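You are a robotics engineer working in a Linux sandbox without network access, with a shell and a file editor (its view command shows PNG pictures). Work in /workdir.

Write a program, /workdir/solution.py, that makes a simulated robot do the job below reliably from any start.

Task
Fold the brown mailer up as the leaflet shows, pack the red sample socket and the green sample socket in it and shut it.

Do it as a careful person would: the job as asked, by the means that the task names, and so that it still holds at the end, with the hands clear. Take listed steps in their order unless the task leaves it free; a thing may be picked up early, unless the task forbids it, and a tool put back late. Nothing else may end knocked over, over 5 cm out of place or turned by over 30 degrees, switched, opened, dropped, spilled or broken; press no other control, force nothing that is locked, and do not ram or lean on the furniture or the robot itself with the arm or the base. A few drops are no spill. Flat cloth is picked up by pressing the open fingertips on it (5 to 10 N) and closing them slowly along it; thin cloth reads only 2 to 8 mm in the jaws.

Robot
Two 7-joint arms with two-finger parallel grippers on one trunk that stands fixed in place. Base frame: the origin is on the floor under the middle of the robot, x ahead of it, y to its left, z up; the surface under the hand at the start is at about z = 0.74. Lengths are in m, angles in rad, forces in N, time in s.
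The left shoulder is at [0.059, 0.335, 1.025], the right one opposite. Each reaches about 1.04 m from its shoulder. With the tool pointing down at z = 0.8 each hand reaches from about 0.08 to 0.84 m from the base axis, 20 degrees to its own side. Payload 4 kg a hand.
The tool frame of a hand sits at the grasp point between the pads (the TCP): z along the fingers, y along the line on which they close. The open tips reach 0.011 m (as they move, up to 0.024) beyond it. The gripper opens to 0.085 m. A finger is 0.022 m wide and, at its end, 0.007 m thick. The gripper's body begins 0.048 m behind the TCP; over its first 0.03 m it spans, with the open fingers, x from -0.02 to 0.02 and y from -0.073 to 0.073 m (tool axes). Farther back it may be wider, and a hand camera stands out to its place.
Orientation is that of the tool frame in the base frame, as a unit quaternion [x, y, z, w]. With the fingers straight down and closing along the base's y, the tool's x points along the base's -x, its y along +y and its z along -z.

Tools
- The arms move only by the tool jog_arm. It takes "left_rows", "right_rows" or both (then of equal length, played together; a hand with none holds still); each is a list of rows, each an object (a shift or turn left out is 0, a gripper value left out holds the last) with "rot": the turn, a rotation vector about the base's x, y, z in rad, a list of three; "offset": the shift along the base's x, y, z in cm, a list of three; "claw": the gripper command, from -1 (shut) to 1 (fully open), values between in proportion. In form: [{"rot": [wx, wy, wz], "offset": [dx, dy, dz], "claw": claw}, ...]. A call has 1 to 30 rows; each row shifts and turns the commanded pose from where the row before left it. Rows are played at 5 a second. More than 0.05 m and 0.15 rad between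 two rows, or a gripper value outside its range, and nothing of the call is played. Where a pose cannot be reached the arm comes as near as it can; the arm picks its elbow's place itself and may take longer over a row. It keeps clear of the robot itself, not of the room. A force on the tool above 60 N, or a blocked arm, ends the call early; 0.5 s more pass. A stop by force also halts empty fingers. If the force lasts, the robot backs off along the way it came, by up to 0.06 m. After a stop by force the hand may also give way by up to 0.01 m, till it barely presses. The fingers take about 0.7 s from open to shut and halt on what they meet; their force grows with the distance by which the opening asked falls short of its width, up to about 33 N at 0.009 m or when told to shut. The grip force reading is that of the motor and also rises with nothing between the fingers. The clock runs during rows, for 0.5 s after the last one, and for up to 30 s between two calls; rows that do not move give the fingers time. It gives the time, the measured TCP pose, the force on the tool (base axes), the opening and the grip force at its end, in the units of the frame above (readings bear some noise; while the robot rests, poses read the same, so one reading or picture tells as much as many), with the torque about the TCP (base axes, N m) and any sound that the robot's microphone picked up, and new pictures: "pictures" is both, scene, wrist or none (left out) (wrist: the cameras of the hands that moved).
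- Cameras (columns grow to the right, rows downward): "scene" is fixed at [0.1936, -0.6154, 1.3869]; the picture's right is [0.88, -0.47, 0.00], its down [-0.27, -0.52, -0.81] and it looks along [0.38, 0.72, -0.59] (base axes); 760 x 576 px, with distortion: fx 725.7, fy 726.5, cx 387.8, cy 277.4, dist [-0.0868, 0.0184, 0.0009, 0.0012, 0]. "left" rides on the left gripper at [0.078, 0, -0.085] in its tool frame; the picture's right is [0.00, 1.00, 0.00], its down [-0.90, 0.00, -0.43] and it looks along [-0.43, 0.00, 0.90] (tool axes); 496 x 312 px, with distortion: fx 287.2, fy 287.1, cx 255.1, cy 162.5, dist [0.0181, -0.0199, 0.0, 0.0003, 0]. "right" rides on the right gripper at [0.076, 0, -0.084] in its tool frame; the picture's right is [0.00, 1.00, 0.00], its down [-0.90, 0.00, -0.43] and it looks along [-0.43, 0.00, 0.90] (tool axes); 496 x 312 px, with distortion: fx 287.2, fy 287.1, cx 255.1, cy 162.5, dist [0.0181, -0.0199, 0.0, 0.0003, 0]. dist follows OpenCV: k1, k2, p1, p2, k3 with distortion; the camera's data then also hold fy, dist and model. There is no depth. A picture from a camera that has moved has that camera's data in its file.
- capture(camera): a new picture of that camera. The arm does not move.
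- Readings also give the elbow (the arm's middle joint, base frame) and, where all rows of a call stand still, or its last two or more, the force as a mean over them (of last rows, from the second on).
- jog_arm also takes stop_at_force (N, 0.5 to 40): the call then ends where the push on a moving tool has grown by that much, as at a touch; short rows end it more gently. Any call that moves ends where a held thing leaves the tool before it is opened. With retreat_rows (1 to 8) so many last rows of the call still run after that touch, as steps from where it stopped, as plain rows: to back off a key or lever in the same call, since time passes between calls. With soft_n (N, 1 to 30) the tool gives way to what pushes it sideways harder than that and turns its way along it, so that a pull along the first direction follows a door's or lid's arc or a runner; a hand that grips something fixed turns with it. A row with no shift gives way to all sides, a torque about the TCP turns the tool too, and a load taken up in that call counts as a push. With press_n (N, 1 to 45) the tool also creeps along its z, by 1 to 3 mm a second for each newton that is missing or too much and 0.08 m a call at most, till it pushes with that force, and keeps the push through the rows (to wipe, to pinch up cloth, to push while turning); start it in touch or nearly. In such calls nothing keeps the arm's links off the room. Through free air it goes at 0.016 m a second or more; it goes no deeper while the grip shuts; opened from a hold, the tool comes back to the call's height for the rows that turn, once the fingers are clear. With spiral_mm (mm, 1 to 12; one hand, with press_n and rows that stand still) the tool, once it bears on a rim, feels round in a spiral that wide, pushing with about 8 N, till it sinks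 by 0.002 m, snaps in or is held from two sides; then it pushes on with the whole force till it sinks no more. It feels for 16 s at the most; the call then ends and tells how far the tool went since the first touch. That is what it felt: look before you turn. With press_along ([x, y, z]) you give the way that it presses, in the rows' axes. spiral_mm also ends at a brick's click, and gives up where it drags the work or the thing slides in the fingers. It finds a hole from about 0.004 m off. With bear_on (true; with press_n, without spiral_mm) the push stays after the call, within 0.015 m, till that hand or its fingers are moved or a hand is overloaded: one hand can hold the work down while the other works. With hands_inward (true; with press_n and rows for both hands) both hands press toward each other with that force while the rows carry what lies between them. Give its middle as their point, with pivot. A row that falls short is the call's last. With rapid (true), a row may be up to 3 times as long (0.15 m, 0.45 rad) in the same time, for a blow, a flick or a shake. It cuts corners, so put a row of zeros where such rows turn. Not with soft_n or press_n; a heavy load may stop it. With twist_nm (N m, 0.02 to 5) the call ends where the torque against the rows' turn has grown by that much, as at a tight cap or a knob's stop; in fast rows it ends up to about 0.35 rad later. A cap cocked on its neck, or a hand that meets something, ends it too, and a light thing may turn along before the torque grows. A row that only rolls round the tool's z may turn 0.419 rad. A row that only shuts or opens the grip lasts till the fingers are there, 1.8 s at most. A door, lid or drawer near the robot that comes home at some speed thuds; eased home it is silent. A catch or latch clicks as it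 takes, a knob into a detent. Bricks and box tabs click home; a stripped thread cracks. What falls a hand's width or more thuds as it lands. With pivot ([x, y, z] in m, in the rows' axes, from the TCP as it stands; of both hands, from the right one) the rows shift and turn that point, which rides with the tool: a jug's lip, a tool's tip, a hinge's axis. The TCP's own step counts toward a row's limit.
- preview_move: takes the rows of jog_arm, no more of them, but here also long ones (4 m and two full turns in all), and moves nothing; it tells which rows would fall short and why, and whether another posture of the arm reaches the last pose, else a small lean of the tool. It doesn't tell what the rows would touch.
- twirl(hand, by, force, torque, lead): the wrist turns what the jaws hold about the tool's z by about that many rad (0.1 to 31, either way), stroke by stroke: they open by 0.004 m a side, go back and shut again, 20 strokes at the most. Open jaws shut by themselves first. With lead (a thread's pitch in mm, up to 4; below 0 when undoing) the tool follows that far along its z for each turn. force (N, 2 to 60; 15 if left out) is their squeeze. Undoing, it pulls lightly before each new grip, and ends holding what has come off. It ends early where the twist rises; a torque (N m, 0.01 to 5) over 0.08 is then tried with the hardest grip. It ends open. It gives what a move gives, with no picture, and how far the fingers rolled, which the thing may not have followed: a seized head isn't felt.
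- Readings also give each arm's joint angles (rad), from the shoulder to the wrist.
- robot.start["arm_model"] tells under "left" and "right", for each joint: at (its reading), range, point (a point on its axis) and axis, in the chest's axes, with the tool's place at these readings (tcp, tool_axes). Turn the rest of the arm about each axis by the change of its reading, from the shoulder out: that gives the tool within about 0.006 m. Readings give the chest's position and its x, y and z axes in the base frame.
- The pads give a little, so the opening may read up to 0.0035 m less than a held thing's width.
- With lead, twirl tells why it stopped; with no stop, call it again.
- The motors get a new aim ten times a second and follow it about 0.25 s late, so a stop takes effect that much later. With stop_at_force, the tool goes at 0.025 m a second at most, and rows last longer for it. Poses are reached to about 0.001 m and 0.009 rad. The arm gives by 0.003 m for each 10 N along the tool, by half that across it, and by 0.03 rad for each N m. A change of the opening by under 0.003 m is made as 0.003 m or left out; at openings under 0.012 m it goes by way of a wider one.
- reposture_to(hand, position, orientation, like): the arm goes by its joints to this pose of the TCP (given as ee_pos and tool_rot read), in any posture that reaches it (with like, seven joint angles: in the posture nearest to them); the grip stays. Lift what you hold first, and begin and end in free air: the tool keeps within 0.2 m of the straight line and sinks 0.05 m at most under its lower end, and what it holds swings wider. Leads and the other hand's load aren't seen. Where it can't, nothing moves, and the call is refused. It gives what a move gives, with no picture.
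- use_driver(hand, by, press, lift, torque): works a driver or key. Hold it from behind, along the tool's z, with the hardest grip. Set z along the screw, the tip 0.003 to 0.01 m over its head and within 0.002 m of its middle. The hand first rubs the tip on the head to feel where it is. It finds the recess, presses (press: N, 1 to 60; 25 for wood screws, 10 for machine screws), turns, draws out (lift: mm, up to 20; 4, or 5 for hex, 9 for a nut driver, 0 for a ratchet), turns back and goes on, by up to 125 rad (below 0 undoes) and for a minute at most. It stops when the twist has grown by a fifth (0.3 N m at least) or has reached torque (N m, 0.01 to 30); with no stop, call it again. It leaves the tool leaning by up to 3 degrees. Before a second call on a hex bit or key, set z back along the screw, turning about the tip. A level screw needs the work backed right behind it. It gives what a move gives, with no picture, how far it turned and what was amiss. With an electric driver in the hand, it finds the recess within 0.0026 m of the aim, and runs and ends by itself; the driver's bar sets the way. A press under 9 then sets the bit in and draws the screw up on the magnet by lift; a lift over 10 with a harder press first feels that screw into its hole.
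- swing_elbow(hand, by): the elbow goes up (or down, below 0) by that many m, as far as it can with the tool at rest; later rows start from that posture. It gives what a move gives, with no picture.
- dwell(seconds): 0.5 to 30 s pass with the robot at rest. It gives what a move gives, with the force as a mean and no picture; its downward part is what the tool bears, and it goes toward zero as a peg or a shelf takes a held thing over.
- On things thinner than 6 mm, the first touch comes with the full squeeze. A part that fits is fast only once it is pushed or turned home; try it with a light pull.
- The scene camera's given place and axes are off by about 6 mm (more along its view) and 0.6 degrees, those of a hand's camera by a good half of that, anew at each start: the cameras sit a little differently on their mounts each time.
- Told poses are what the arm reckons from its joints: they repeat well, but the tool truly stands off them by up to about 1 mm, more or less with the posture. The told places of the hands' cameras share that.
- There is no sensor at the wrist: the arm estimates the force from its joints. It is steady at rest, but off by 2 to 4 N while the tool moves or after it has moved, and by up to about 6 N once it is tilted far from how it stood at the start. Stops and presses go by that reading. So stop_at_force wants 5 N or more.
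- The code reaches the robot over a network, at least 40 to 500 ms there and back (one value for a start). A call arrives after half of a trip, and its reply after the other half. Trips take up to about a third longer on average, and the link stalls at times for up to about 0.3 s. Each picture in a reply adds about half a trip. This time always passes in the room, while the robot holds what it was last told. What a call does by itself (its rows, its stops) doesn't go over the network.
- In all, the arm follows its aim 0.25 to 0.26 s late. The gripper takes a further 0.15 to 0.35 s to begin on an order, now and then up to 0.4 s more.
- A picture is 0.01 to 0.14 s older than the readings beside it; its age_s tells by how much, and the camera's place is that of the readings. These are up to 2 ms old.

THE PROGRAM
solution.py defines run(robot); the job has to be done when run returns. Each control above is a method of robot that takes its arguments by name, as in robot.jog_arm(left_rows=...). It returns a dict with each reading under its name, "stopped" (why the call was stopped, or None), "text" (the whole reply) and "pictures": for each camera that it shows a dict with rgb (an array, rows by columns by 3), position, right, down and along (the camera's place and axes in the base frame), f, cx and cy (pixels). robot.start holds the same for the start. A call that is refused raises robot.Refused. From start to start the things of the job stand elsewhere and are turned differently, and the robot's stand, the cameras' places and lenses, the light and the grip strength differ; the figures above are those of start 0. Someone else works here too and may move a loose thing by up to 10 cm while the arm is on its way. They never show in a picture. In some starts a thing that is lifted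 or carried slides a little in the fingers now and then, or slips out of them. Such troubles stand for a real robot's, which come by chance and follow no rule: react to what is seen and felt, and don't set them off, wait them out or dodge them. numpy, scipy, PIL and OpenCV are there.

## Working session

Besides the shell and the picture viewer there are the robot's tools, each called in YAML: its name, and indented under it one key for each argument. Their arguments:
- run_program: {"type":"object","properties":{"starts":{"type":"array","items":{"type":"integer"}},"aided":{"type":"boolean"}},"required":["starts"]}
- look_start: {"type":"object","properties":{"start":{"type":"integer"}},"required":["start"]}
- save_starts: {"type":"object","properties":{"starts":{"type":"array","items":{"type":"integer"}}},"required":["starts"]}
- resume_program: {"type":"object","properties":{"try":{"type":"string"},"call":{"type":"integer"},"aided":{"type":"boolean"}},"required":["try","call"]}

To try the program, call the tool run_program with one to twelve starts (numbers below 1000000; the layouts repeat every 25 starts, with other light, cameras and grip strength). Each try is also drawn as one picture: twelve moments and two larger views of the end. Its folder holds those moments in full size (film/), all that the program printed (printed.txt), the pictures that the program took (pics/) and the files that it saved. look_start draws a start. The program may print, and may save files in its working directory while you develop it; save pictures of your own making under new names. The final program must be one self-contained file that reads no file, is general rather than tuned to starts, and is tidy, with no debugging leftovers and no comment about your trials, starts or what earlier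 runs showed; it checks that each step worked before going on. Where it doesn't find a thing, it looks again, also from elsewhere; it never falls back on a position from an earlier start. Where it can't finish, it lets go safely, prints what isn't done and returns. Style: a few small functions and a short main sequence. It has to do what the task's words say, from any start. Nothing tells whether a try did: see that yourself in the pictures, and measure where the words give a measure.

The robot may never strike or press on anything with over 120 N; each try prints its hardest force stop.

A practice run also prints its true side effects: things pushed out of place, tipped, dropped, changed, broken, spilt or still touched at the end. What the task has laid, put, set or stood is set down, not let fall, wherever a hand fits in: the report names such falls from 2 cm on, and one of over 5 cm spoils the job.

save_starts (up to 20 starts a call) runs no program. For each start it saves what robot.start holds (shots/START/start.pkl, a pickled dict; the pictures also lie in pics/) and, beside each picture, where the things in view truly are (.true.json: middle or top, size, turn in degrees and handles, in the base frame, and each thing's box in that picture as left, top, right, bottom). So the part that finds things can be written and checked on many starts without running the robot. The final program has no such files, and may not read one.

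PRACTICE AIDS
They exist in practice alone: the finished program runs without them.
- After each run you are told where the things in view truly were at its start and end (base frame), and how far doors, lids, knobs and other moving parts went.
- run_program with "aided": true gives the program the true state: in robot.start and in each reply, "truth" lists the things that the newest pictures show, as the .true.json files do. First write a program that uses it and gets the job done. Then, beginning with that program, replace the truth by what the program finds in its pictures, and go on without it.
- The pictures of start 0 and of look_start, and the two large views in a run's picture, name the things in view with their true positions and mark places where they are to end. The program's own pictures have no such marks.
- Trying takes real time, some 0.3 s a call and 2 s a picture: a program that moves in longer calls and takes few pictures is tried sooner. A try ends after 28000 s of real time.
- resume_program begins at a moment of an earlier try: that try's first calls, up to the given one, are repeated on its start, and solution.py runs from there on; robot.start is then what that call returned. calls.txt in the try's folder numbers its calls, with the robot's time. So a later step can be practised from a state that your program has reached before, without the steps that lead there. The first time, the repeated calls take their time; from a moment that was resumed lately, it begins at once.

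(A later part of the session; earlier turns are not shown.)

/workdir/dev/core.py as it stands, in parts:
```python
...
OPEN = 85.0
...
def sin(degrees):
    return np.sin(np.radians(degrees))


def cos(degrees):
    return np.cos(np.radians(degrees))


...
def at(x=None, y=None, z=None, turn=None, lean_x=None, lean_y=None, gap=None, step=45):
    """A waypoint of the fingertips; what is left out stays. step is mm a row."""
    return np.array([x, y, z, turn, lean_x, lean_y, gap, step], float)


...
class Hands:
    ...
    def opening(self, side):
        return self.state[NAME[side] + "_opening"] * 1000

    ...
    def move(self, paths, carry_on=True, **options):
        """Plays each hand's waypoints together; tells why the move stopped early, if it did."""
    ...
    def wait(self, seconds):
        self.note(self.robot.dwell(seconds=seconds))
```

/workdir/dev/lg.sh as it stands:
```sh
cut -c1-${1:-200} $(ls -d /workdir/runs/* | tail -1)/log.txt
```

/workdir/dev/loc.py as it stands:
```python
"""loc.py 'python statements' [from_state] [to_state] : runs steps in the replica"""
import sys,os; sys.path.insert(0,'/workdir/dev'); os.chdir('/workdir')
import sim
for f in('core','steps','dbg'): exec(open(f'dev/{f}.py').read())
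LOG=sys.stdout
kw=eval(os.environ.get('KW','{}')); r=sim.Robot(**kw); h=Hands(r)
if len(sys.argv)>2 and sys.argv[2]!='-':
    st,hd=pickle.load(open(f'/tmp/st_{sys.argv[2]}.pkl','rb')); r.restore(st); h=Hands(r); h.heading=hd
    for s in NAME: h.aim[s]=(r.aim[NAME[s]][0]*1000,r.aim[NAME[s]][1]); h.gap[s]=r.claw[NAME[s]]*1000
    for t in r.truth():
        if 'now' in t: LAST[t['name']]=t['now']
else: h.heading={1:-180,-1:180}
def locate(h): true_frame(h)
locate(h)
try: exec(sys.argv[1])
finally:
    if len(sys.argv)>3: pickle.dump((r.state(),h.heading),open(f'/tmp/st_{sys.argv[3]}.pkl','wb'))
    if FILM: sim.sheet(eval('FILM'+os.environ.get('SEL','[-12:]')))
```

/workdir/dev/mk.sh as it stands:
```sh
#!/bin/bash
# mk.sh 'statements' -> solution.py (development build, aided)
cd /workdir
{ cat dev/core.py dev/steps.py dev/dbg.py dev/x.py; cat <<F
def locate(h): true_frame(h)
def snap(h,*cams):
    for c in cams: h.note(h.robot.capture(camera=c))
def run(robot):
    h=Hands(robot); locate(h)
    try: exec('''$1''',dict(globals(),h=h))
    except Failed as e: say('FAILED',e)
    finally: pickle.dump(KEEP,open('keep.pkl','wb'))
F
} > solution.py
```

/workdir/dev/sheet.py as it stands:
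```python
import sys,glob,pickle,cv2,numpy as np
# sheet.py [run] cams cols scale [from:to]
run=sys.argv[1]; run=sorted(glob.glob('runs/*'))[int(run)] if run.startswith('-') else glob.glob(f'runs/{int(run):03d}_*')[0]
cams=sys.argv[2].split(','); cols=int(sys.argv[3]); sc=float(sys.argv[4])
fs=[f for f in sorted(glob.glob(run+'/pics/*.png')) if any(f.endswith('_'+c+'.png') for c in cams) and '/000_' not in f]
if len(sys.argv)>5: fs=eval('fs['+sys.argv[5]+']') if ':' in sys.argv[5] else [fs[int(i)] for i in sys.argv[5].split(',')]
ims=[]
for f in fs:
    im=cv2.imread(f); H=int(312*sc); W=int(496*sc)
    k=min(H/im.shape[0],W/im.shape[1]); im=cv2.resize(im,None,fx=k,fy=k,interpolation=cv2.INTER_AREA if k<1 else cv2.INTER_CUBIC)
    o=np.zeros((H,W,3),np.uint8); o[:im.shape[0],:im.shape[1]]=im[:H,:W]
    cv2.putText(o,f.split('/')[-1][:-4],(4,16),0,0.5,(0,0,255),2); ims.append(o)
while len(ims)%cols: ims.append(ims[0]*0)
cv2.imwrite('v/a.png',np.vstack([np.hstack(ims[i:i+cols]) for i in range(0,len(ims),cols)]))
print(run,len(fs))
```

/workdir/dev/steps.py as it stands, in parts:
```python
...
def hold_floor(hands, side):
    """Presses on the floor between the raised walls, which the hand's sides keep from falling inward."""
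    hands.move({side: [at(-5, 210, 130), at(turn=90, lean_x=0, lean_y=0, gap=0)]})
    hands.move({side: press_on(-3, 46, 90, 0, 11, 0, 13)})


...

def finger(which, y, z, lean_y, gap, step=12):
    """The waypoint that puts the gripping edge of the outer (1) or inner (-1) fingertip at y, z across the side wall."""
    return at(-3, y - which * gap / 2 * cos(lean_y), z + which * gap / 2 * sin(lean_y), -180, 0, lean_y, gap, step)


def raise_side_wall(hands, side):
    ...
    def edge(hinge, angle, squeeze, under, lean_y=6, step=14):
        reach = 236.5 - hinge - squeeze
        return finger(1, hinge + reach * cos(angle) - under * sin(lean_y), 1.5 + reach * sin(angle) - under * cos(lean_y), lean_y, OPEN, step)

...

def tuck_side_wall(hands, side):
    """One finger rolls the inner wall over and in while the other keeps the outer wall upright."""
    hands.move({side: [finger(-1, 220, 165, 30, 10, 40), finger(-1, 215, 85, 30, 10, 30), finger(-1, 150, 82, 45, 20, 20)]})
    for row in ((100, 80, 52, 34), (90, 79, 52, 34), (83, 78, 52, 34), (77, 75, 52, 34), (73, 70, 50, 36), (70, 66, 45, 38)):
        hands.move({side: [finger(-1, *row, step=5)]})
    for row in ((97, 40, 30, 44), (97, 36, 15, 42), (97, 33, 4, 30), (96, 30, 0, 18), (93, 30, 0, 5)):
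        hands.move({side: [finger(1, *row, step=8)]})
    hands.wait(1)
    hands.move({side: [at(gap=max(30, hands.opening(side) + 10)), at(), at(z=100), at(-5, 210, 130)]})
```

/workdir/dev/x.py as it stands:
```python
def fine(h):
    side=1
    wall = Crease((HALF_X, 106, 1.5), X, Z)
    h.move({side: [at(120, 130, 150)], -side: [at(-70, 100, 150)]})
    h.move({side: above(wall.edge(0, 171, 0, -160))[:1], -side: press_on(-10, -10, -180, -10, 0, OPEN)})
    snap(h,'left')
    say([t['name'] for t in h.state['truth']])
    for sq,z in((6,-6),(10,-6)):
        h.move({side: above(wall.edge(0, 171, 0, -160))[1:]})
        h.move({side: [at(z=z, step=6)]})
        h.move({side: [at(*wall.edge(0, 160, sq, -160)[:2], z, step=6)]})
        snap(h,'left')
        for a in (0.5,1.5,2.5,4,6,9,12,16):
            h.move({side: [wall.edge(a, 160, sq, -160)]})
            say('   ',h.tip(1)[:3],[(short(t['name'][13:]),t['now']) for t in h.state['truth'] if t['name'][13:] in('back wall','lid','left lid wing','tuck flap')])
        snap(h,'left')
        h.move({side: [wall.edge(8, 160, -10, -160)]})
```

```bash
cd /workdir; python3 - <<'E'
s=open('dev/steps.py').read()
s=s.replace("def finger(which, y, z, lean_y, gap, step=12):","def finger(which, y, z, lean_y, gap, step=12, x=-3, lean_x=0):").replace("return at(-3, y - which * gap / 2 * cos(lean_y), z + which * gap / 2 * sin(lean_y), -180, 0, lean_y, gap, step)","return at(x, y - which * gap / 2 * cos(lean_y), z + which * gap / 2 * sin(lean_y), -180, lean_x, lean_y, gap, step)")
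j=s.index('def tuck_side_wall')
s=s[:j]+'''def tuck_side_wall(hands, side):
    """One finger rolls the inner wall over and in while the other keeps the outer wall upright."""
    hands.move({side: [finger(-1, 220, 165, 30, 10, 40), finger(-1, 215, 85, 30, 10, 30), finger(-1, 150, 105, 40, 40, 20), finger(-1, 95, 112, 40, 64, 20)]})
    for row in ((68, 106, 40, 64), (49, 89, 40, 64)):
        hands.move({side: [finger(-1, *row, step=8, x=-15, lean_x=8)]})
    for row in ((97, 44, 30, 58), (97, 40, 22, 48), (97, 33, 15, 38), (97, 18, 12, 30), (97, 8, 12, 28), (97, 2, 12, 26), (96, 1, 6, 20), (95, 0, 2, 12), (93, 0, 0, 3), (93, -3, -3, 3)):
        hands.move({side: [finger(1, *row, step=8, x=-32, lean_x=20)]})
    hands.wait(2)
    hands.move({side: [at(z=18, step=8), at(gap=max(30, hands.opening(side) + 10)), at(), at(z=100), at(-5, 210, 130, lean_x=0)]})
'''
open('dev/steps.py','w').write(s)
E
SEL='[-16:]' python3 dev/loc.py "VIEW[0]=(180,8,.5,(0,.11,.07)); hold_floor(h,-1); raise_side_wall(h,1); tuck_side_wall(h,1)" e2 s1 | cut -c1-220 | tail -n +16
```

```text
#18 side_wal t=44 l(-3,120,92) F(-1,1,1) M(0,-0,1|0,0) Lbe=88 Lfe=88 Linner=20 Louter=83 Lwalltop=5  L.bplate>Linner:1N
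#19 side_wal t=45 l(-15,94,86) F(-1,3,1) M(-0,-0,1|0,0) Lbe=99 Lfe=101 Linner=28 Louter=92 Lwalltop=11  
#20 side_wal t=46 l(-16,75,69) F(2,3,3) M(-0,-0,1|0,0) Lfe=103 Linner=34 Lwalltop=37  
#21 side_wal t=48 l(-32,71,60) F(3,-0,3) M(-0,-0,1|0,0) Lbe=89 Lfe=89 Linner=36 Louter=89 Lwalltop=61  L.box~Llidwing:7
#22 side_wal t=49 l(-32,74,51) F(-2,0,4) M(-0,-0,1|0,0) Linner=42 Lwalltop=75  L.box~Llidwing:6
#23 side_wal t=50 l(-32,78,40) F(-1,-1,4) M(-0,-0,1|0,0) Linner=59 Lwalltop=81  L.box~Llidwing:4 R.coupler~lid:7
#24 side_wal t=51 l(-32,81,22) F(-1,-2,2) M(-0,0,1|0,0) Linner=77  L.box~Llidwing:1 R.coupler~lid:7
#25 side_wal t=52 l(-32,82,12) F(-1,-2,3) M(-0,0,1|0,0) Linner=83  L.palm>Ltop:2N L.box~Llidwing:-0 R.coupler~lid:7 L.palm~Louter:1 L.palm~Linner:2 L.wrist~Llidwing:4 L.link~Ltop:4 L.link~Linner:3 L.knuckle~Linner:5 R.dr
#26 side_wal t=52 l(-33,83,11) F(-3,-1,18) M(-0,0,1|0,0) Linner=85  L.palm>Ltop:17N L.palm~Louter:1 L.palm~Linner:1 L.wrist~Llidwing:4 L.box~Llidwing:-0 L.link~Ltop:3 R.driver~lid:8 R.coupler~lid:7 L.link~Linner:2 L.knuc
#27 side_wal t=53 l(-33,87,10) F(9,3,22) M(-0,0,1|0,0) Lbe=93 Lfe=93 Linner=89 Lwalltop=83  L.palm>Ltop:19N L.palm~Louter:1 L.palm~Linner:1 L.wrist~Llidwing:6 L.box~Llidwing:2 L.link~Louter:7 L.link~Ltop:1 L.link~Linner:
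#28 side_wal t=54 l(-33,90,9) F(7,3,27) M(-0,0,1|0,0) back=82 Lbe=90 Lfe=90 Lwalltop=90  A click. L.palm>Ltop:25N L.blink>Linner:8N L.palm~Louter:1 L.palm~Linner:1 L.wrist~Llidwing:6 L.box~lid:5 L.link~Louter:6 L.knuckle
#29 side_wal t=55 l(-33,90,9) F(9,-2,27) o9.4 M(-0,0,1|0,0)  L.palm>Ltop:21N L.palm~Louter:1 L.palm~Linner:1 L.wrist~lid:6 L.wrist~tuckflap:-0 L.wrist~Llidwing:6 L.box~lid:5 L.box~Llidwing:2 L.link~Lfrontear:6 L.link~Lou
#30 side_wal t=55 l(-33,91,9) F(9,-4,35) o9.5 M(-0,0,1|0,0) lid=-1  L.wrist>tuckflap:0N L.palm>Ltop:31N L.palm~Louter:1 L.palm~Linner:1 L.wrist~lid:7 L.wrist~Llidwing:7 L.box~lid:6 L.box~Llidwing:3 L.link~Lfrontear:5 L.l
#31 wait t=57 M(-0,0,1|0,0)  L.wrist>tuckflap:0N L.palm>Ltop:35N L.palm~Louter:1 L.palm~Linner:1 L.wrist~lid:7 L.wrist~Llidwing:8 L.box~lid:6 L.box~Llidwing:4 L.link~Lfrontear:5 L.link~Louter:2 L.link~Ltop:4 L.knuckle~Lf
#32 side_wal t=60 l(-5,210,130) F(0,0,0) M(1,1,1|-0,0) lid=1  L.wrist>tuckflap:1N L.palm>Ltop:31N L.palm~Louter:1 L.palm~Linner:1 L.wrist~lid:7 L.wrist~Llidwing:7 L.box~lid:5 L.box~Llidwing:3 L.link~Lfrontear:5 L.link~Lo
```

```bash
cd /workdir; dev/mk.sh 'hold_floor(h,-1); raise_side_wall(h,1); snap(h,"left"); tuck_side_wall(h,1); snap(h,"scene","left"); let_floor_go(h,-1); hold_floor(h,1); snap(h,"scene"); locate(h); raise_side_wall(h,-1); tuck_side_wall(h,-1); let_floor_go(h,1); snap(h,"scene","left","right")'
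```

```text
(no output)
```

resume_program:
  try: "022_start0"
  call: 51
  aided: true

```text
start 0: the program ran to its end; ended at 287 s after 74 calls; force stops 0; side effects: none; picture: runs/026_start0/film.png
truly, at the start (base frame, m): brown mailer middle [0.39, 0.028, 0.741], turned -89.0 degrees; red sample socket middle [0.523, 0.255, 0.768], turned -69.0 degrees; brown mailer inside top [0.394, 0.028, 0.743], turned -89.0 degrees; green sample socket middle [0.615, -0.22, 0.768], turned -145.0 degrees; socket lid middle [0.526, 0.257, 0.794], turned to -0.0 degrees (shut 0.0, open 115.0); brown mailer left back ear middle [0.475, 0.143, 0.741], turned to 0.0 degrees (shut 90.0, open 0.0); brown mailer left inner wall middle [0.387, 0.231, 0.741], turned to 0.0 degrees (shut 90.0, open 0.0); brown mailer left wall top middle [0.387, 0.193, 0.741], turned to 0.0 degrees (shut 90.0, open 0.0); brown mailer left lid wing middle [0.564, 0.138, 0.741], turned to 0.0 degrees (shut 90.0, open 0.0); brown mailer left outer wall middle [0.388, 0.156, 0.741], turned to -0.0 degrees (shut 90.0, open 0.0); yellow plug middle [0.444, 0.392, 0.746], turned 90.0 degrees; brown mailer right wall top middle [0.393, -0.138, 0.741], turned to 0.0 degrees (shut 90.0, open 0.0); brown mailer right inner wall middle [0.393, -0.175, 0.741], turned to 0.0 degrees (shut 90.0, open 0.0); brown mailer right outer wall middle [0.392, -0.1, 0.741], turned to -0.0 degrees (shut 90.0, open 0.0); brown mailer right back ear middle [0.479, -0.085, 0.741], turned to 0.0 degrees (shut 90.0, open 0.0); green plug middle [0.392, 0.392, 0.746], turned 90.0 degrees
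truly, at the end (base frame, m): brown mailer middle [0.396, 0.022, 0.741], turned -88.0 degrees; red sample socket middle [0.523, 0.255, 0.768], turned -69.0 degrees; brown mailer inside top [0.4, 0.022, 0.743], turned -88.0 degrees; green sample socket middle [0.615, -0.22, 0.768], turned -145.0 degrees; brown mailer right wall top middle [0.4, -0.116, 0.798], turned to 35.6 degrees (shut 90.0, open 0.0); brown mailer right inner wall middle [0.399, -0.085, 0.814], turned to 71.6 degrees (shut 90.0, open 0.0); brown mailer left wall top middle [0.391, 0.163, 0.795], turned to 33.8 degrees (shut 90.0, open 0.0); brown mailer right lid wing middle [0.476, -0.083, 0.86], turned to 0.1 degrees (shut 90.0, open 0.0); brown mailer left inner wall middle [0.392, 0.135, 0.816], turned to 68.2 degrees (shut 90.0, open 0.0); brown mailer left lid wing middle [0.469, 0.132, 0.861], turned to 1.2 degrees (shut 90.0, open 0.0); brown mailer right outer wall middle [0.399, -0.094, 0.768], turned to 50.3 degrees (shut 90.0, open 0.0); brown mailer right front ear middle [0.362, -0.071, 0.778], turned to 84.7 degrees (shut 90.0, open 0.0); brown mailer left outer wall middle [0.392, 0.139, 0.767], turned to 46.5 degrees (shut 90.0, open 0.0); brown mailer right back ear middle [0.436, -0.069, 0.779], turned to 84.6 degrees (shut 90.0, open 0.0); socket lid middle [0.526, 0.257, 0.794], turned to -0.0 degrees (shut 0.0, open 115.0); brown mailer left front ear middle [0.356, 0.113, 0.778], turned to 85.1 degrees (shut 90.0, open 0.0)
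truly, parts that move: socket lid turns from 0 (shut) to 115 (open) degrees: -0 at the start, -0 to -0 on the way, -0 at the end; brown mailer left back ear turns from 90 (shut) to 0 (open) degrees: 0 at the start, 0 to 104.9 on the way, 84.7 at the end; brown mailer left inner wall turns from 90 (shut) to 0 (open) degrees: 0 at the start, 0 to 116 on the way, 68.2 at the end; brown mailer left wall top turns from 90 (shut) to 0 (open) degrees: 0 at the start, 0 to 67.6 on the way, 33.8 at the end; brown mailer left lid wing turns from 90 (shut) to 0 (open) degrees: 0 at the start, 0 to 1.3 on the way, 1.2 at the end; brown mailer left outer wall turns from 90 (shut) to 0 (open) degrees: -0 at the start, -0 to 93.8 on the way, 46.5 at the end; brown mailer right wall top turns from 90 (shut) to 0 (open) degrees: 0 at the start, -0.6 to 70.4 on the way, 35.6 at the end; brown mailer right inner wall turns from 90 (shut) to 0 (open) degrees: 0 at the start, 0 to 122.1 on the way, 71.6 at the end
```

```bash
cd /workdir; dev/lg.sh 220; python3 dev/sheet.py -1 scene,left,right 3 0.9 1:
```

```text
#2 floor t=159 r(-6,209,130) F(3,-0,-0) j45,-109 M(0,0,1|0,0) Lbe=85 Lfe=85 Rbe=85 Rfe=85 
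#3 floor t=162 r(-3,39,4) F(-4,4,29) j23,-110 M(0,0,1|0,0) back=76 front=78 lid=2 
#4 _side_wa t=165 l(-3,203,16) F(-0,-0,-0) j34,105 M(0,0,1|0,0) 
#5 _side_wa t=166 l(-2,194,4) F(-1,8,13) j34,100 M(0,0,1|0,0) 
#6 _side_wa t=170 l(-3,179,47) F(1,8,4) j40,105 M(0,0,1|1,0) Linner=25 Lwalltop=14 
#7 _side_wa t=172 l(-3,205,6) F(0,-0,0) j33,103 M(0,0,1|1,0) Linner=7 Lwalltop=0 
#8 _side_wa t=173 l(-3,193,5) F(0,5,1) j33,101 M(0,0,1|1,0) 
#9 _side_wa t=174 l(-3,190,19) F(1,8,1) j33,106 M(0,0,1|1,0) Linner=13 Lwalltop=4 
#10 _side_wa t=176 l(-3,176,51) F(-0,2,-1) j31,118 M(0,0,1|1,0) Linner=17 Louter=10 Lwalltop=9 
#11 _side_wa t=178 l(-4,162,87) F(-0,0,-1) j32,129 M(0,0,1|1,0) Louter=21 
#12 _side_wa t=179 l(-4,139,120) F(1,1,2) j34,130 M(0,0,1|1,0) Louter=41 
#13 _side_wa t=181 l(-4,107,139) F(-0,1,1) j32,126 M(0,0,1|1,0) Linner=15 Louter=59 
#14 _side_wa t=182 l(-3,72,151) F(-1,1,-0) j29,121 M(0,0,1|1,0) Louter=77 Lwalltop=7 
#15 wait t=184 M(0,0,1|1,0) 
#16 _side_wa t=187 l(-4,201,165) F(-0,-1,1) j50,136 M(0,0,1|1,0) Linner=9 Lwalltop=1 
#18 side_wal t=191 l(-3,121,91) F(-1,2,2) j30,126 M(0,1,1|1,0) Lbe=88 Lfe=88 Linner=12 Louter=85 Lwalltop=5 
#19 side_wal t=192 l(-15,94,84) F(1,2,0) j35,126 M(0,1,1|1,0) Lbe=104 Lfe=106 Linner=21 Louter=94 Lwalltop=14 
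#20 side_wal t=193 l(-15,75,68) F(0,2,2) j31,123 M(0,1,1|1,0) Lwalltop=44 
#21 side_wal t=194 l(-33,73,58) F(1,-1,2) j48,123 M(0,1,1|1,0) Lbe=100 Lfe=99 Linner=27 Louter=91 Lwalltop=68 
#22 side_wal t=196 l(-32,76,49) F(1,-1,2) j52,120 M(1,1,1|1,0) Lbe=94 Lfe=93 Linner=52 
#23 side_wal t=197 l(-33,80,38) F(-1,0,3) j56,117 M(1,1,1|1,0) Lbe=91 Linner=80 Lwalltop=62 
#24 side_wal t=198 l(-32,81,23) F(-1,-4,4) j56,115 M(1,1,1|1,0) Lbe=89 Lfe=89 Linner=101 Louter=89 Lwalltop=56 
#25 side_wal t=200 l(-32,81,13) F(-1,-5,6) j55,115 M(1,1,1|1,0) Linner=109 Lwalltop=53 
#26 side_wal t=201 l(-32,81,12) F(-3,-4,19) j54,115 o29.6 M(1,1,1|1,0) 
#27 side_wal t=202 l(-32,83,11) F(-4,-1,23) j57,113 o26.0 M(1,1,1|1,0) Linner=112 
#28 side_wal t=203 l(-31,84,10) F(-5,-6,27) j61,111 o22.5 M(1,1,1|1,0) Linner=114 
#29 side_wal t=205 l(-31,85,10) F(-3,-8,24) j62,110 o20.4 M(1,1,1|1,0) 
#30 side_wal t=206 l(-31,86,10) F(-6,-2,31) j63,110 o19.1 M(1,1,1|1,0) Lwalltop=55 
#31 wait t=208 M(1,1,1|0,0) 
#32 side_wal t=212 l(-5,211,129) F(-1,-0,-1) j61,115 M(2,3,1|0,0) Lbe=85 Lfe=85 Linner=69 Lwalltop=34 
#35 loor_go t=214 r(-6,209,131) F(1,0,0) j42,-91 M(1,2,1|0,0) Louter=50 
#37 floor t=224 l(-5,210,130) F(1,-1,-1) j44,-109 M(1,2,1|0,0) 
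#38 floor t=226 l(-4,39,4) F(-6,4,33) j18,-116 M(1,2,1|0,0) 
#41 _side_wa t=235 r(-5,203,16) F(1,0,-0) j33,105 M(1,-0,1|0,0) 
#42 _side_wa t=237 r(-4,193,3) F(0,9,11) j32,102 M(1,-0,1|0,0) 
#43 _side_wa t=240 r(-4,178,48) F(0,9,6) j39,107 M(1,-0,1|0,0) Rinner=26 Rwalltop=14 
#44 _side_wa t=242 r(-5,203,6) F(1,0,2) j31,104 M(1,-0,1|0,0) Rinner=8 Rwalltop=-0 
#45 _side_wa t=243 r(-4,192,5) F(2,5,1) j32,103 M(1,-0,1|0,0) 
#46 _side_wa t=244 r(-4,189,19) F(-0,9,2) j30,107 M(1,-0,1|0,0) Rinner=14 Rwalltop=3 
#47 _side_wa t=246 r(-4,175,51) F(0,2,0) j27,117 M(1,-0,1|0,0) Rinner=18 Router=10 Rwalltop=9 
#48 _side_wa t=247 r(-4,160,88) F(1,-0,-1) j26,126 M(1,-0,1|0,0) Router=21 
#49 _side_wa t=248 r(-4,136,121) F(1,1,-0) j27,127 M(1,-0,1|0,0) Router=41 
#50 _side_wa t=250 r(-4,105,140) F(0,1,-1) j26,123 M(1,-0,1|0,0) Rinner=16 Router=59 
#51 _side_wa t=251 r(-4,70,151) F(-0,2,0) j25,119 M(1,-0,1|0,0) Rwalltop=7 
#52 wait t=253 M(1,-0,1|0,0) 
#53 _side_wa t=256 r(-4,199,165) F(2,-0,-0) j43,132 M(1,-0,1|0,0) Rinner=9 Rwalltop=1 
#54 side_wal t=260 r(-4,119,91) F(2,1,-0) j23,123 M(1,-0,1|0,0) Rbe=88 Rfe=88 Rinner=13 Router=86 Rwalltop=5 
#55 side_wal t=261 r(-15,91,85) F(2,2,1) j30,124 M(1,-0,1|0,0) Rbe=102 Rfe=104 Rinner=23 Router=93 Rwalltop=15 
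#56 side_wal t=262 r(-16,73,69) F(1,1,1) j27,122 M(1,-0,1|0,0) Rbe=104 Rfe=106 Rwalltop=44 
#57 side_wal t=263 r(-32,71,59) F(2,0,3) j46,123 M(1,-0,1|0,0) Rbe=97 Rfe=96 Rinner=27 Router=90 Rwalltop=68 
#58 side_wal t=265 r(-32,74,49) F(1,-0,2) j51,119 M(1,-0,1|0,0) Rbe=91 Rfe=90 Rinner=47 Router=88 Rwalltop=70 
#59 side_wal t=266 r(-33,78,38) F(1,-1,4) j55,116 M(1,-0,1|0,0) Rinner=74 Rwalltop=66 
#60 side_wal t=267 r(-33,81,22) F(0,-2,4) j56,116 M(1,-0,1|0,0) Rinner=96 Rwalltop=62 
#61 side_wal t=268 r(-32,81,11) F(0,-3,5) j55,115 M(1,-0,1|0,0) Rinner=106 Rwalltop=56 
#62 side_wal t=270 r(-31,82,11) F(-0,-2,16) j55,115 M(1,-0,1|0,0) 
#64  t=272 r(-31,85,10) F(-3,5,23) j58,113 o22.5 M(2,-2,1|0,0) Rinner=112 
#64 side_wal t=272 r(-31,85,10) F(-3,5,23) j58,113 o22.5 M(2,-2,1|0,0) 
#66  t=275 r(-30,88,9) F(-0,3,19) j61,112 o17.2 M(2,-2,1|0,0) back=78 Rinner=114 
#66 side_wal t=275 r(-30,88,9) F(-0,3,19) j61,112 o17.2 M(2,-2,1|0,0) 
#67 side_wal t=276 r(-29,91,9) F(-2,4,21) j64,111 o10.5 M(2,-2,1|0,0) Rinner=120 Router=90 
#68 side_wal t=277 r(-28,90,9) F(0,8,31) j65,110 o9.7 M(3,-0,1|0,0) 
#69 wait t=280 M(3,2,2|0,0) front=80 Rwalltop=59 
#70 side_wal t=283 r(-5,210,130) F(1,-1,2) j62,113 M(1,-7,1|1,0) Louter=46 Rinner=72 Rwalltop=36 
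#71 loor_go t=286 l(-4,210,130) F(0,-1,-1) j41,-89 M(1,-7,1|1,0) Rbe=85 Rfe=85 Router=50 
runs/026_start0 7
```

View /workdir/v/a.png

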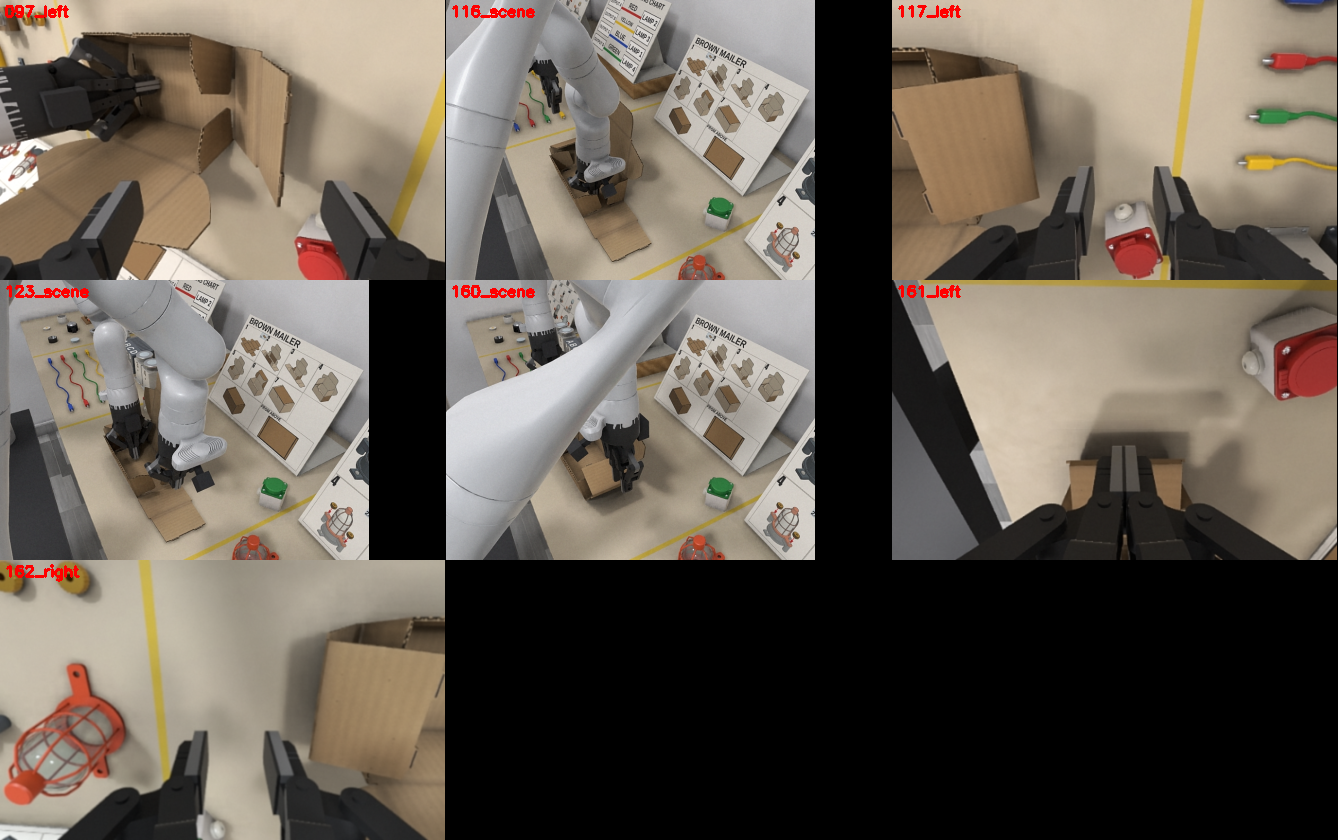

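```bash
cd /workdir
python3 - <<'E'
s=open('dev/steps.py').read()
j=s.index('def tuck_side_wall')
s=s[:j]+'''def roll_side_wall(hands, side):
    """One finger rolls the inner wall over while the other keeps the outer wall upright."""
    hands.move({side: [finger(-1, 220, 165, 30, 10, 40), finger(-1, 215, 85, 30, 10, 30), finger(-1, 150, 105, 40, 40, 20), finger(-1, 95, 112, 40, 64, 20)]})
    hands.move({side: [finger(-1, 68, 106, 40, 64, 8, -15, 8), finger(-1, 49, 89, 40, 64, 8, -15, 8), finger(1, 97, 44, 30, 58, 8, -25, 12)]})
    hands.wait(2)
    hands.move({side: [finger(1, 100, 48, 40, 64, 8, -25, 12)]})


def square_walls(hands, side):
    """Pulls the front and back walls upright by the tops of their ears."""
    hands.move({side: [at(z=15, step=10), at(z=100), at(0, 92, 100, 90, 0, 0, OPEN)]})
    hands.move({side: [at(z=76), at(z=63, step=5)]})
    hands.move({side: [at(z=62, gap=76), at(z=61, gap=68), at(z=60, gap=60), at()]})


def latch_side_wall(hands, side):
    for row in ((97, 44, 30, 58), (97, 40, 22, 48), (97, 33, 15, 38), (97, 18, 12, 30), (96, 14, 6, 20), (95, 14, 2, 12), (93, 14, 0, 3), (93, 6, 0, 3), (93, 0, 0, 3)):
        hands.move({side: [finger(1, *row, step=8, x=-32, lean_x=20)]})
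    hands.wait(2)
    hands.move({side: [at(z=18, step=8), at(gap=max(30, hands.opening(side) + 10)), at(), at(z=100), at(-5, 210, 150, lean_x=0)]})


def hold_wall(hands, side):
    hands.move({side: [at(-5, 90, 110, -180, 0, 0, 30), at(z=22), at(gap=0), at(), at()]})
'''
s=s.replace("at(-5, 210, 130)","at(-5, 210, 150)")
open('dev/steps.py','w').write(s)
E
SEL='[-16:]' python3 dev/loc.py "VIEW[0]=(200,20,.6,(0,0,.07)); hold_floor(h,1); raise_side_wall(h,-1); h.move({-1:[at(-5,210,165,-180,0,0,0)]}); let_floor_go(h,1); hold_floor(h,-1); raise_side_wall(h,1); roll_side_wall(h,1); square_walls(h,-1); latch_side_wall(h,1); h.move({-1:[at(z=100),at(-5,210,160,gap=0),at(turn=-180)]}); hold_wall(h,1); roll_side_wall(h,-1); latch_side_wall(h,-1)" e2 s2 | cut -c1-200 | tail -n +17
```

```text
#17 loor_go t=31 l(-5,210,150) F(0,0,0) M(1,1,1|1,0)  
#19 floor t=39 r(-5,210,150) F(0,-0,0) M(1,1,1|1,0)  
#20 floor t=42 r(-3,40,5) F(-0,3,41) M(1,1,1|1,0)  R.coupler~front:7
#22 _side_wa t=50 l(-3,203,16) F(0,0,0) M(1,1,1|1,0)  R.coupler~front:8
#23 _side_wa t=52 l(-3,195,4) F(-0,11,12) M(1,1,1|1,0)  R.coupler~front:8
#24 _side_wa t=56 l(-3,179,49) F(0,11,5) M(1,1,1|1,0) Linner=28 Lwalltop=10  R.coupler~front:8
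#25 _side_wa t=57 l(-3,204,6) F(0,0,0) M(1,1,1|1,0) Linner=9 Lwalltop=-0  R.coupler~front:8
#26 _side_wa t=58 l(-3,193,5) F(0,5,1) M(1,1,1|1,0)  R.coupler~front:8
#27 _side_wa t=60 l(-3,189,20) F(0,7,1) M(1,0,1|1,0) Linner=16 Lwalltop=4  R.coupler~front:8
#28 _side_wa t=61 l(-3,179,51) F(0,6,2) M(1,0,1|1,0) Linner=26 Louter=2 Lwalltop=10  R.coupler~front:8
#29 _side_wa t=62 l(-3,163,88) F(0,4,0) M(1,0,1|1,0) Linner=30 Louter=14  R.coupler~front:8
#30 _side_wa t=64 l(-3,139,120) F(0,3,1) M(1,0,1|1,0) Linner=26 Louter=36  R.coupler~front:8
#31 _side_wa t=65 l(-3,107,140) F(0,1,-0) M(0,1,1|1,0) Linner=21 Louter=58 Lwalltop=5  R.coupler~front:7
#32 _side_wa t=66 l(-3,72,151) F(0,1,-0) M(-0,1,1|2,0) Lfe=86 Louter=76  R.coupler~front:7
#33 wait t=68 M(-0,1,1|2,0)  
#34 _side_wa t=71 l(-3,200,165) F(0,0,0) M(-1,1,1|2,0) Lfe=83 Linner=13 Louter=42 Lwalltop=-0  R.coupler~front:7
#35 side_wal t=74 l(-3,120,92) F(-0,1,1) M(-2,1,1|2,0) Lbe=88 Lfe=88 Linner=20 Louter=84 Lwalltop=5  L.bplate>Linner:1N R.coupler~front:8
#36 side_wal t=77 l(-24,72,60) F(1,1,3) M(-4,2,1|4,0) Linner=36 Louter=88 Lwalltop=59  R.coupler~front:7 L.box~Llidwing:7
#37 wait t=79 M(-4,2,1|4,0)  L.box~Llidwing:6 R.coupler~front:7
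#38 side_wal t=80 l(-25,76,69) F(2,1,2) M(-5,2,1|5,0) Linner=29 Louter=86 Lwalltop=50  L.box~Llidwing:5 R.coupler~front:7
#39 e_walls t=82 r(-0,92,100) F(0,-0,0) M(-5,1,1|5,0)  L.box~Llidwing:5 R.coupler~front:7 R.knuckle~lid:8 R.knuckle~Rlidwing:7 R.coupler~lid:6 R.coupler~Rlidwing:7
#40 e_walls t=83 r(-1,92,69) F(-1,0,17) M(-5,1,1|5,0)  L.box~Llidwing:4 R.coupler~lid:2 R.coupler~Rlidwing:2 R.knuckle~lid:4 R.knuckle~Rlidwing:3
#41 e_walls t=85 r(1,91,67) F(1,-2,20) M(-5,1,1|5,0) back=88 front=92 Lwing=-1 lid=-6 Rbe=90 Rfe=88  R.bcoupler>lid:2N L.box>Llidwing:1N R.knuckle~lid:2 R.knuckle~Rlidwing:1 R.coupler~Rlidwing:0 R.dri
#42 _side_wa t=86 l(-32,72,60) F(-1,2,4) M(-5,1,1|5,0) Linner=35 Lwing=-7 Louter=88 Lwalltop=62 lid=-9  R.bcoupler>lid:0N L.box>Llidwing:4N R.knuckle~lid:2 R.knuckle~Rlidwing:1 R.driver~lid:3 R.driver
#43 _side_wa t=87 l(-33,75,51) F(-1,2,6) M(-5,1,1|5,0) Linner=42 Lwalltop=75  L.box>Llidwing:5N R.knuckle~lid:4 R.knuckle~Rlidwing:4 R.coupler~lid:3 R.coupler~Rlidwing:3
#44 _side_wa t=88 l(-33,78,40) F(-2,-0,6) M(-5,1,1|4,0) Linner=54 Lwalltop=85 lid=-11  L.box>Llidwing:3N R.knuckle~lid:5 R.knuckle~Rlidwing:5 R.coupler~lid:4 R.coupler~Rlidwing:5 L.box~lid:4
#45 _side_wa t=89 l(-34,81,23) F(-4,-1,6) M(-4,1,1|4,0) Linner=81 Lwalltop=77  L.box>Llidwing:4N L.box~lid:2 R.knuckle~lid:6 R.coupler~lid:5 R.coupler~Rlidwing:5 R.knuckle~Rlidwing:6
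#46 _side_wa t=90 l(-33,86,17) F(-3,-0,5) M(-3,2,1|3,0) Linner=95 Lwing=-4 Lwalltop=74  L.box>Llidwing:3N L.box~lid:-0 L.link~Louter:5 L.knuckle~Louter:5 L.link~Ltop:6 L.link~Linner:4 L.knuckle~Lfront
#47 _side_wa t=90 l(-33,89,16) F(-2,1,5) M(-3,2,1|3,0) Linner=105  L.box>Llidwing:4N L.box>lid:1N L.palm~Louter:7 L.palm~Ltop:4 L.palm~Linner:6 L.wrist~Llidwing:7 L.link~Louter:3 L.link~Ltop:4 L.knuck
#48 _side_wa t=91 l(-32,91,16) F(-1,0,6) o9.8 M(-2,2,1|3,0) back=86 Linner=109 Lwalltop=71  L.box>Llidwing:4N L.palm~Louter:7 L.palm~Ltop:4 L.palm~Linner:5 L.wrist~lid:6 L.wrist~tuckflap:4 L.wrist~Lli
#49 _side_wa t=92 l(-34,91,14) F(-0,-1,24) o9.5 M(-6,2,1|2,0) back=84 Lwing=0 lid=-6  L.box>Llidwing:4N L.palm~Louter:6 L.palm~Ltop:3 L.palm~Linner:4 L.wrist~lid:5 L.wrist~tuckflap:2 L.wrist~Llidwing:
#50 _side_wa t=92 l(-34,91,13) F(0,-0,0) o9.0 M(-7,2,1|1,0) lid=-4 force 60 N L.box>Llidwing:2N L.palm~Louter:4 L.palm~Ltop:1 L.palm~Linner:2 L.wrist~lid:5 L.wrist~tuckflap:1 L.wrist~Llidwing:5 L.box~
#51 wait t=94 M(-7,2,1|1,0) Linner=112 Lwalltop=68  L.box>Llidwing:2N L.palm~Louter:4 L.palm~Ltop:0 L.palm~Linner:2 L.wrist~lid:5 L.wrist~tuckflap:1 L.wrist~Llidwing:5 L.box~lid:1 L.link~Lfrontear:5 L
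#52 _side_wa t=97 l(-5,210,150) F(0,0,0) M(-1,5,1|-2,0) front=88 Lbe=85 Lfe=85 Linner=65 Lwing=6 Louter=52 Lwalltop=45 lid=-0 Rbe=88 Rfe=83  L.box>Llidwing:2N R.bcoupler>Rlidwing:0N L.palm~Louter:4 L.
#54 le> t=105 r(-4,209,152) F(0,-0,0) M(-1,5,1|-2,0) back=79 front=81 Lfe=83 Rbe=84  R.knuckle~lid:3 R.knuckle~Rlidwing:2 R.driver~lid:2 R.driver~tuckflap:5 R.driver~Rlidwing:2 R.coupler~lid:0 R.coupl
#55 wall t=107 l(-0,92,70) F(2,0,4) o30.3 M(3,4,1|-3,0) Linner=69 Louter=48 Lwalltop=49 force 60 N 
#56 side_wal t=110 r(-3,120,91) F(0,1,0) M(4,5,2|-3,0) Lbe=87 Lfe=85 Rbe=88 Rfe=88 Rinner=15 Router=83 Rwalltop=4  R.aplate>Rinner:1N
#57 side_wal t=113 r(-25,72,60) F(-0,0,4) M(-8,9,1|-9,0) Lbe=90 Louter=50 Rbe=91 Rfe=90 Rinner=27 Rwing=-2 Router=90 Rwalltop=67  R.box>Rlidwing:1N
#58 wait t=115 M(-9,8,1|-9,0)  R.box>Rlidwing:1N
#59 side_wal t=116 r(-25,76,69) F(1,1,1) M(-6,7,1|-8,0) Lbe=87 Rinner=19 Rwalltop=53  R.box>Rlidwing:1N
#60 _side_wa t=116 r(-32,72,60) F(-1,0,4) M(-8,8,1|-7,0) Lbe=90 lid=-2 Rbe=88 Rinner=26 Rwing=-5 Router=86 Rwalltop=73  R.box>Rlidwing:2N
#61 _side_wa t=117 r(-33,73,51) F(-1,-2,5) M(-9,7,1|-7,0) Lfe=83 Rinner=52 Rwalltop=70  R.box>Rlidwing:2N
#62 _side_wa t=118 r(-33,78,40) F(-1,-1,4) M(-9,5,1|-7,0) Lbe=85 Louter=47 Rinner=69 Router=88 Rwalltop=77  R.box>Rlidwing:2N R.box~lid:6
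#63 _side_wa t=120 r(-33,81,23) F(-1,-2,4) M(-9,4,1|-6,0) lid=-5 Rinner=90 Rwalltop=74  R.box>Rlidwing:2N R.box~lid:3 R.link~Rinner:7 R.knuckle~Rinner:7
#64 _side_wa t=120 r(-32,85,16) F(-1,-1,3) M(-9,-1,2|-4,0) Louter=44 lid=-3 Rinner=98 Rwing=-3  R.box>Rlidwing:2N R.box~lid:1 R.link~Rtop:4 R.link~Rinner:2 R.knuckle~Rfrontear:7 R.knuckle~Rtop:4 R.knu
#65 _side_wa t=121 r(-32,88,15) F(-0,-1,3) M(-9,-0,1|-3,0) Rinner=106  R.box>Rlidwing:2N R.palm~Router:6 R.palm~Rinner:4 R.wrist~lid:6 R.wrist~tuckflap:3 R.wrist~Rlidwing:6 R.box~lid:0 R.link~Rtop:4 R
#66 _side_wa t=122 r(-32,92,15) F(-0,2,3) o9.1 M(-13,-1,2|-0,0) Rinner=109 Rwing=-0 Rwalltop=72  R.box>Rlidwing:1N R.box>lid:1N R.palm~Router:6 R.palm~Rtop:2 R.palm~Rinner:4 R.wrist~lid:6 R.wrist~tuck
#67 _side_wa t=122 r(-32,91,14) F(3,-2,23) o9.2 M(-13,-1,1|-0,0)  R.box>lid:1N R.box>Rlidwing:1N R.palm~Router:5 R.palm~Rtop:2 R.palm~Rinner:3 R.wrist~lid:6 R.wrist~tuckflap:3 R.wrist~Rlidwing:6 R.lin
#68 _side_wa t=123 r(-33,91,9) F(2,0,27) o9.3 M(-13,-1,1|-0,0) Rinner=91 Rwalltop=89  A click. R.box>lid:1N R.box>Rlidwing:0N R.palm>Rtop:23N R.palm~Router:1 R.palm~Rinner:1 R.wrist~lid:5 R.wrist~tuck
#69 wait t=125 M(-13,-1,1|-0,0) lid=-5  R.box>lid:1N R.box>Rlidwing:1N R.palm>Rtop:25N R.palm~Router:1 R.palm~Rinner:1 R.wrist~lid:5 R.wrist~tuckflap:2 R.wrist~Rlidwing:6 R.link~Rfrontear:6 R.link~Rba
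#70 _side_wa t=128 r(-5,210,150) F(0,-0,0) M(-8,-2,2|3,1) back=82 lid=1  R.box>lid:1N R.box>Rlidwing:1N R.palm>Rtop:22N R.wrist>tuckflap:0N R.palm~Router:1 R.palm~Rinner:1 R.wrist~lid:6 R.wrist~Rlidwi
```

```bash
cd /workdir; python3 - <<'E'
s=open('dev/steps.py').read()
j=s.index('def roll_side_wall'); k=s.index('def square_walls')
s=s[:j]+'''def roll_side_wall(hands, side):
    """One finger rolls the inner wall over while the other keeps the outer wall upright."""
    hands.move({side: [finger(-1, 220, 165, 30, 10, 40), finger(-1, 215, 85, 30, 10, 30), finger(-1, 150, 105, 40, 40, 20), finger(-1, 95, 112, 40, 64, 20)]})
    hands.move({side: [finger(-1, 68, 106, 40, 64, 8), finger(-1, 49, 89, 40, 64, 8), finger(1, 97, 44, 30, 58, 8)]})
    hands.wait(2)
    hands.move({side: [finger(1, 100, 48, 40, 64, 8)]})


'''+s[k:]
s=s.replace("step=12, x=-3, lean_x=0):","step=12, x=-10, lean_x=0):").replace("under * cos(lean_y), lean_y, OPEN, step)","under * cos(lean_y), lean_y, OPEN, step, -3)")
j=s.index('def latch_side_wall'); k=s.index('def hold_wall')
s=s[:j]+'''def latch_side_wall(hands, side):
    for row in ((97, 44, 30, 58), (97, 40, 28, 44), (97, 36, 20, 34), (97, 26, 12, 28), (96, 18, 6, 20), (95, 16, 2, 13), (94, 16, 0, 4)):
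        hands.move({side: [finger(1, *row, step=8)]})
    hands.wait(1)
    if "click" not in hands.heard:
        for row in ((96, 16, 0, 14), (96, 9, 0, 14), (96, 3, 0, 14), (96, 0, 0, 14), (94, 0, 0, 4)):
            hands.move({side: [finger(1, *row, step=8, x=-33, lean_x=13)]})
        hands.wait(1)
    hands.heard = ""
    hands.move({side: [at(gap=max(30, hands.opening(side) + 10)), at(), at(z=100), at(-5, 210, 150, lean_x=0)]})


'''+s[k:]
open('dev/steps.py','w').write(s)
E
dev/mk.sh 'hold_floor(h,1); raise_side_wall(h,-1); h.move({-1:[at(-5,210,165,-180,0,0,0)]}); let_floor_go(h,1); hold_floor(h,-1); snap(h,"left"); locate(h); raise_side_wall(h,1); snap(h,"left"); roll_side_wall(h,1); square_walls(h,-1); snap(h,"left","scene"); latch_side_wall(h,1); snap(h,"left"); h.move({-1:[at(z=100,gap=85),at(-5,210,160,gap=0),at(turn=-180)]}); snap(h,"right"); locate(h); hold_wall(h,1); roll_side_wall(h,-1); latch_side_wall(h,-1); h.move({1:[at(gap=30),at(),at(z=100),at(-5,210,150)]}); snap(h,"scene","left","right")'
```

```text
(no output)
```

resume_program:
  try: "022_start0"
  call: 51
  aided: true

```text
start 0: the program ran to its end; ended at 317 s after 90 calls; force stops 0; side effects: none; picture: runs/027_start0/film.png
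truly, at the start (base frame, m): brown mailer middle [0.39, 0.028, 0.741], turned -89.0 degrees; red sample socket middle [0.523, 0.255, 0.768], turned -69.0 degrees; brown mailer inside top [0.394, 0.028, 0.743], turned -89.0 degrees; green sample socket middle [0.615, -0.22, 0.768], turned -145.0 degrees; socket lid middle [0.526, 0.257, 0.794], turned to -0.0 degrees (shut 0.0, open 115.0); brown mailer left back ear middle [0.475, 0.143, 0.741], turned to 0.0 degrees (shut 90.0, open 0.0); brown mailer left inner wall middle [0.387, 0.231, 0.741], turned to 0.0 degrees (shut 90.0, open 0.0); brown mailer left wall top middle [0.387, 0.193, 0.741], turned to 0.0 degrees (shut 90.0, open 0.0); brown mailer left lid wing middle [0.564, 0.138, 0.741], turned to 0.0 degrees (shut 90.0, open 0.0); brown mailer left outer wall middle [0.388, 0.156, 0.741], turned to -0.0 degrees (shut 90.0, open 0.0); yellow plug middle [0.444, 0.392, 0.746], turned 90.0 degrees; brown mailer right wall top middle [0.393, -0.138, 0.741], turned to 0.0 degrees (shut 90.0, open 0.0); brown mailer right inner wall middle [0.393, -0.175, 0.741], turned to 0.0 degrees (shut 90.0, open 0.0); brown mailer right outer wall middle [0.392, -0.1, 0.741], turned to -0.0 degrees (shut 90.0, open 0.0); brown mailer right back ear middle [0.479, -0.085, 0.741], turned to 0.0 degrees (shut 90.0, open 0.0); green plug middle [0.392, 0.392, 0.746], turned 90.0 degrees
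truly, at the end (base frame, m): brown mailer middle [0.389, 0.026, 0.741], turned -82.0 degrees; red sample socket middle [0.523, 0.255, 0.768], turned -69.0 degrees; brown mailer inside top [0.393, 0.026, 0.743], turned -82.0 degrees; green sample socket middle [0.615, -0.22, 0.768], turned -145.0 degrees; brown mailer right lid wing middle [0.472, -0.072, 0.862], turned to -1.2 degrees (shut 90.0, open 0.0); brown mailer left lid wing middle [0.442, 0.141, 0.862], turned to 0.3 degrees (shut 90.0, open 0.0); brown mailer right wall top middle [0.401, -0.064, 0.811], turned to 77.8 degrees (shut 90.0, open 0.0); brown mailer left wall top middle [0.377, 0.115, 0.811], turned to 75.3 degrees (shut 90.0, open 0.0); brown mailer right outer wall middle [0.402, -0.067, 0.776], turned to 89.7 degrees (shut 90.0, open 0.0); brown mailer left outer wall middle [0.377, 0.118, 0.776], turned to 89.7 degrees (shut 90.0, open 0.0); brown mailer right inner wall middle [0.401, -0.06, 0.778], turned to 101.5 degrees (shut 90.0, open 0.0); brown mailer right front ear middle [0.37, -0.068, 0.776], turned to 89.5 degrees (shut 90.0, open 0.0); brown mailer right back ear middle [0.436, -0.059, 0.777], turned to 89.5 degrees (shut 90.0, open 0.0); brown mailer left inner wall middle [0.378, 0.111, 0.778], turned to 103.9 degrees (shut 90.0, open 0.0); brown mailer left front ear middle [0.346, 0.111, 0.776], turned to 89.5 degrees (shut 90.0, open 0.0); brown mailer left back ear middle [0.412, 0.12, 0.777], turned to 89.5 degrees (shut 90.0, open 0.0)
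truly, parts that move: socket lid turns from 0 (shut) to 115 (open) degrees: -0 at the start, -0 to -0 on the way, -0 at the end; brown mailer left back ear turns from 90 (shut) to 0 (open) degrees: 0 at the start, 0 to 100.8 on the way, 89.5 at the end; brown mailer left inner wall turns from 90 (shut) to 0 (open) degrees: 0 at the start, 0 to 110.1 on the way, 103.9 at the end; brown mailer left wall top turns from 90 (shut) to 0 (open) degrees: 0 at the start, 0 to 97.7 on the way, 75.3 at the end; brown mailer left lid wing turns from 90 (shut) to 0 (open) degrees: 0 at the start, 0 to 1.3 on the way, 0.3 at the end; brown mailer left outer wall turns from 90 (shut) to 0 (open) degrees: -0 at the start, -0 to 92.1 on the way, 89.7 at the end; brown mailer right wall top turns from 90 (shut) to 0 (open) degrees: 0 at the start, -0.6 to 85.1 on the way, 77.8 at the end; brown mailer right inner wall turns from 90 (shut) to 0 (open) degrees: 0 at the start, 0 to 109.5 on the way, 101.5 at the end
```

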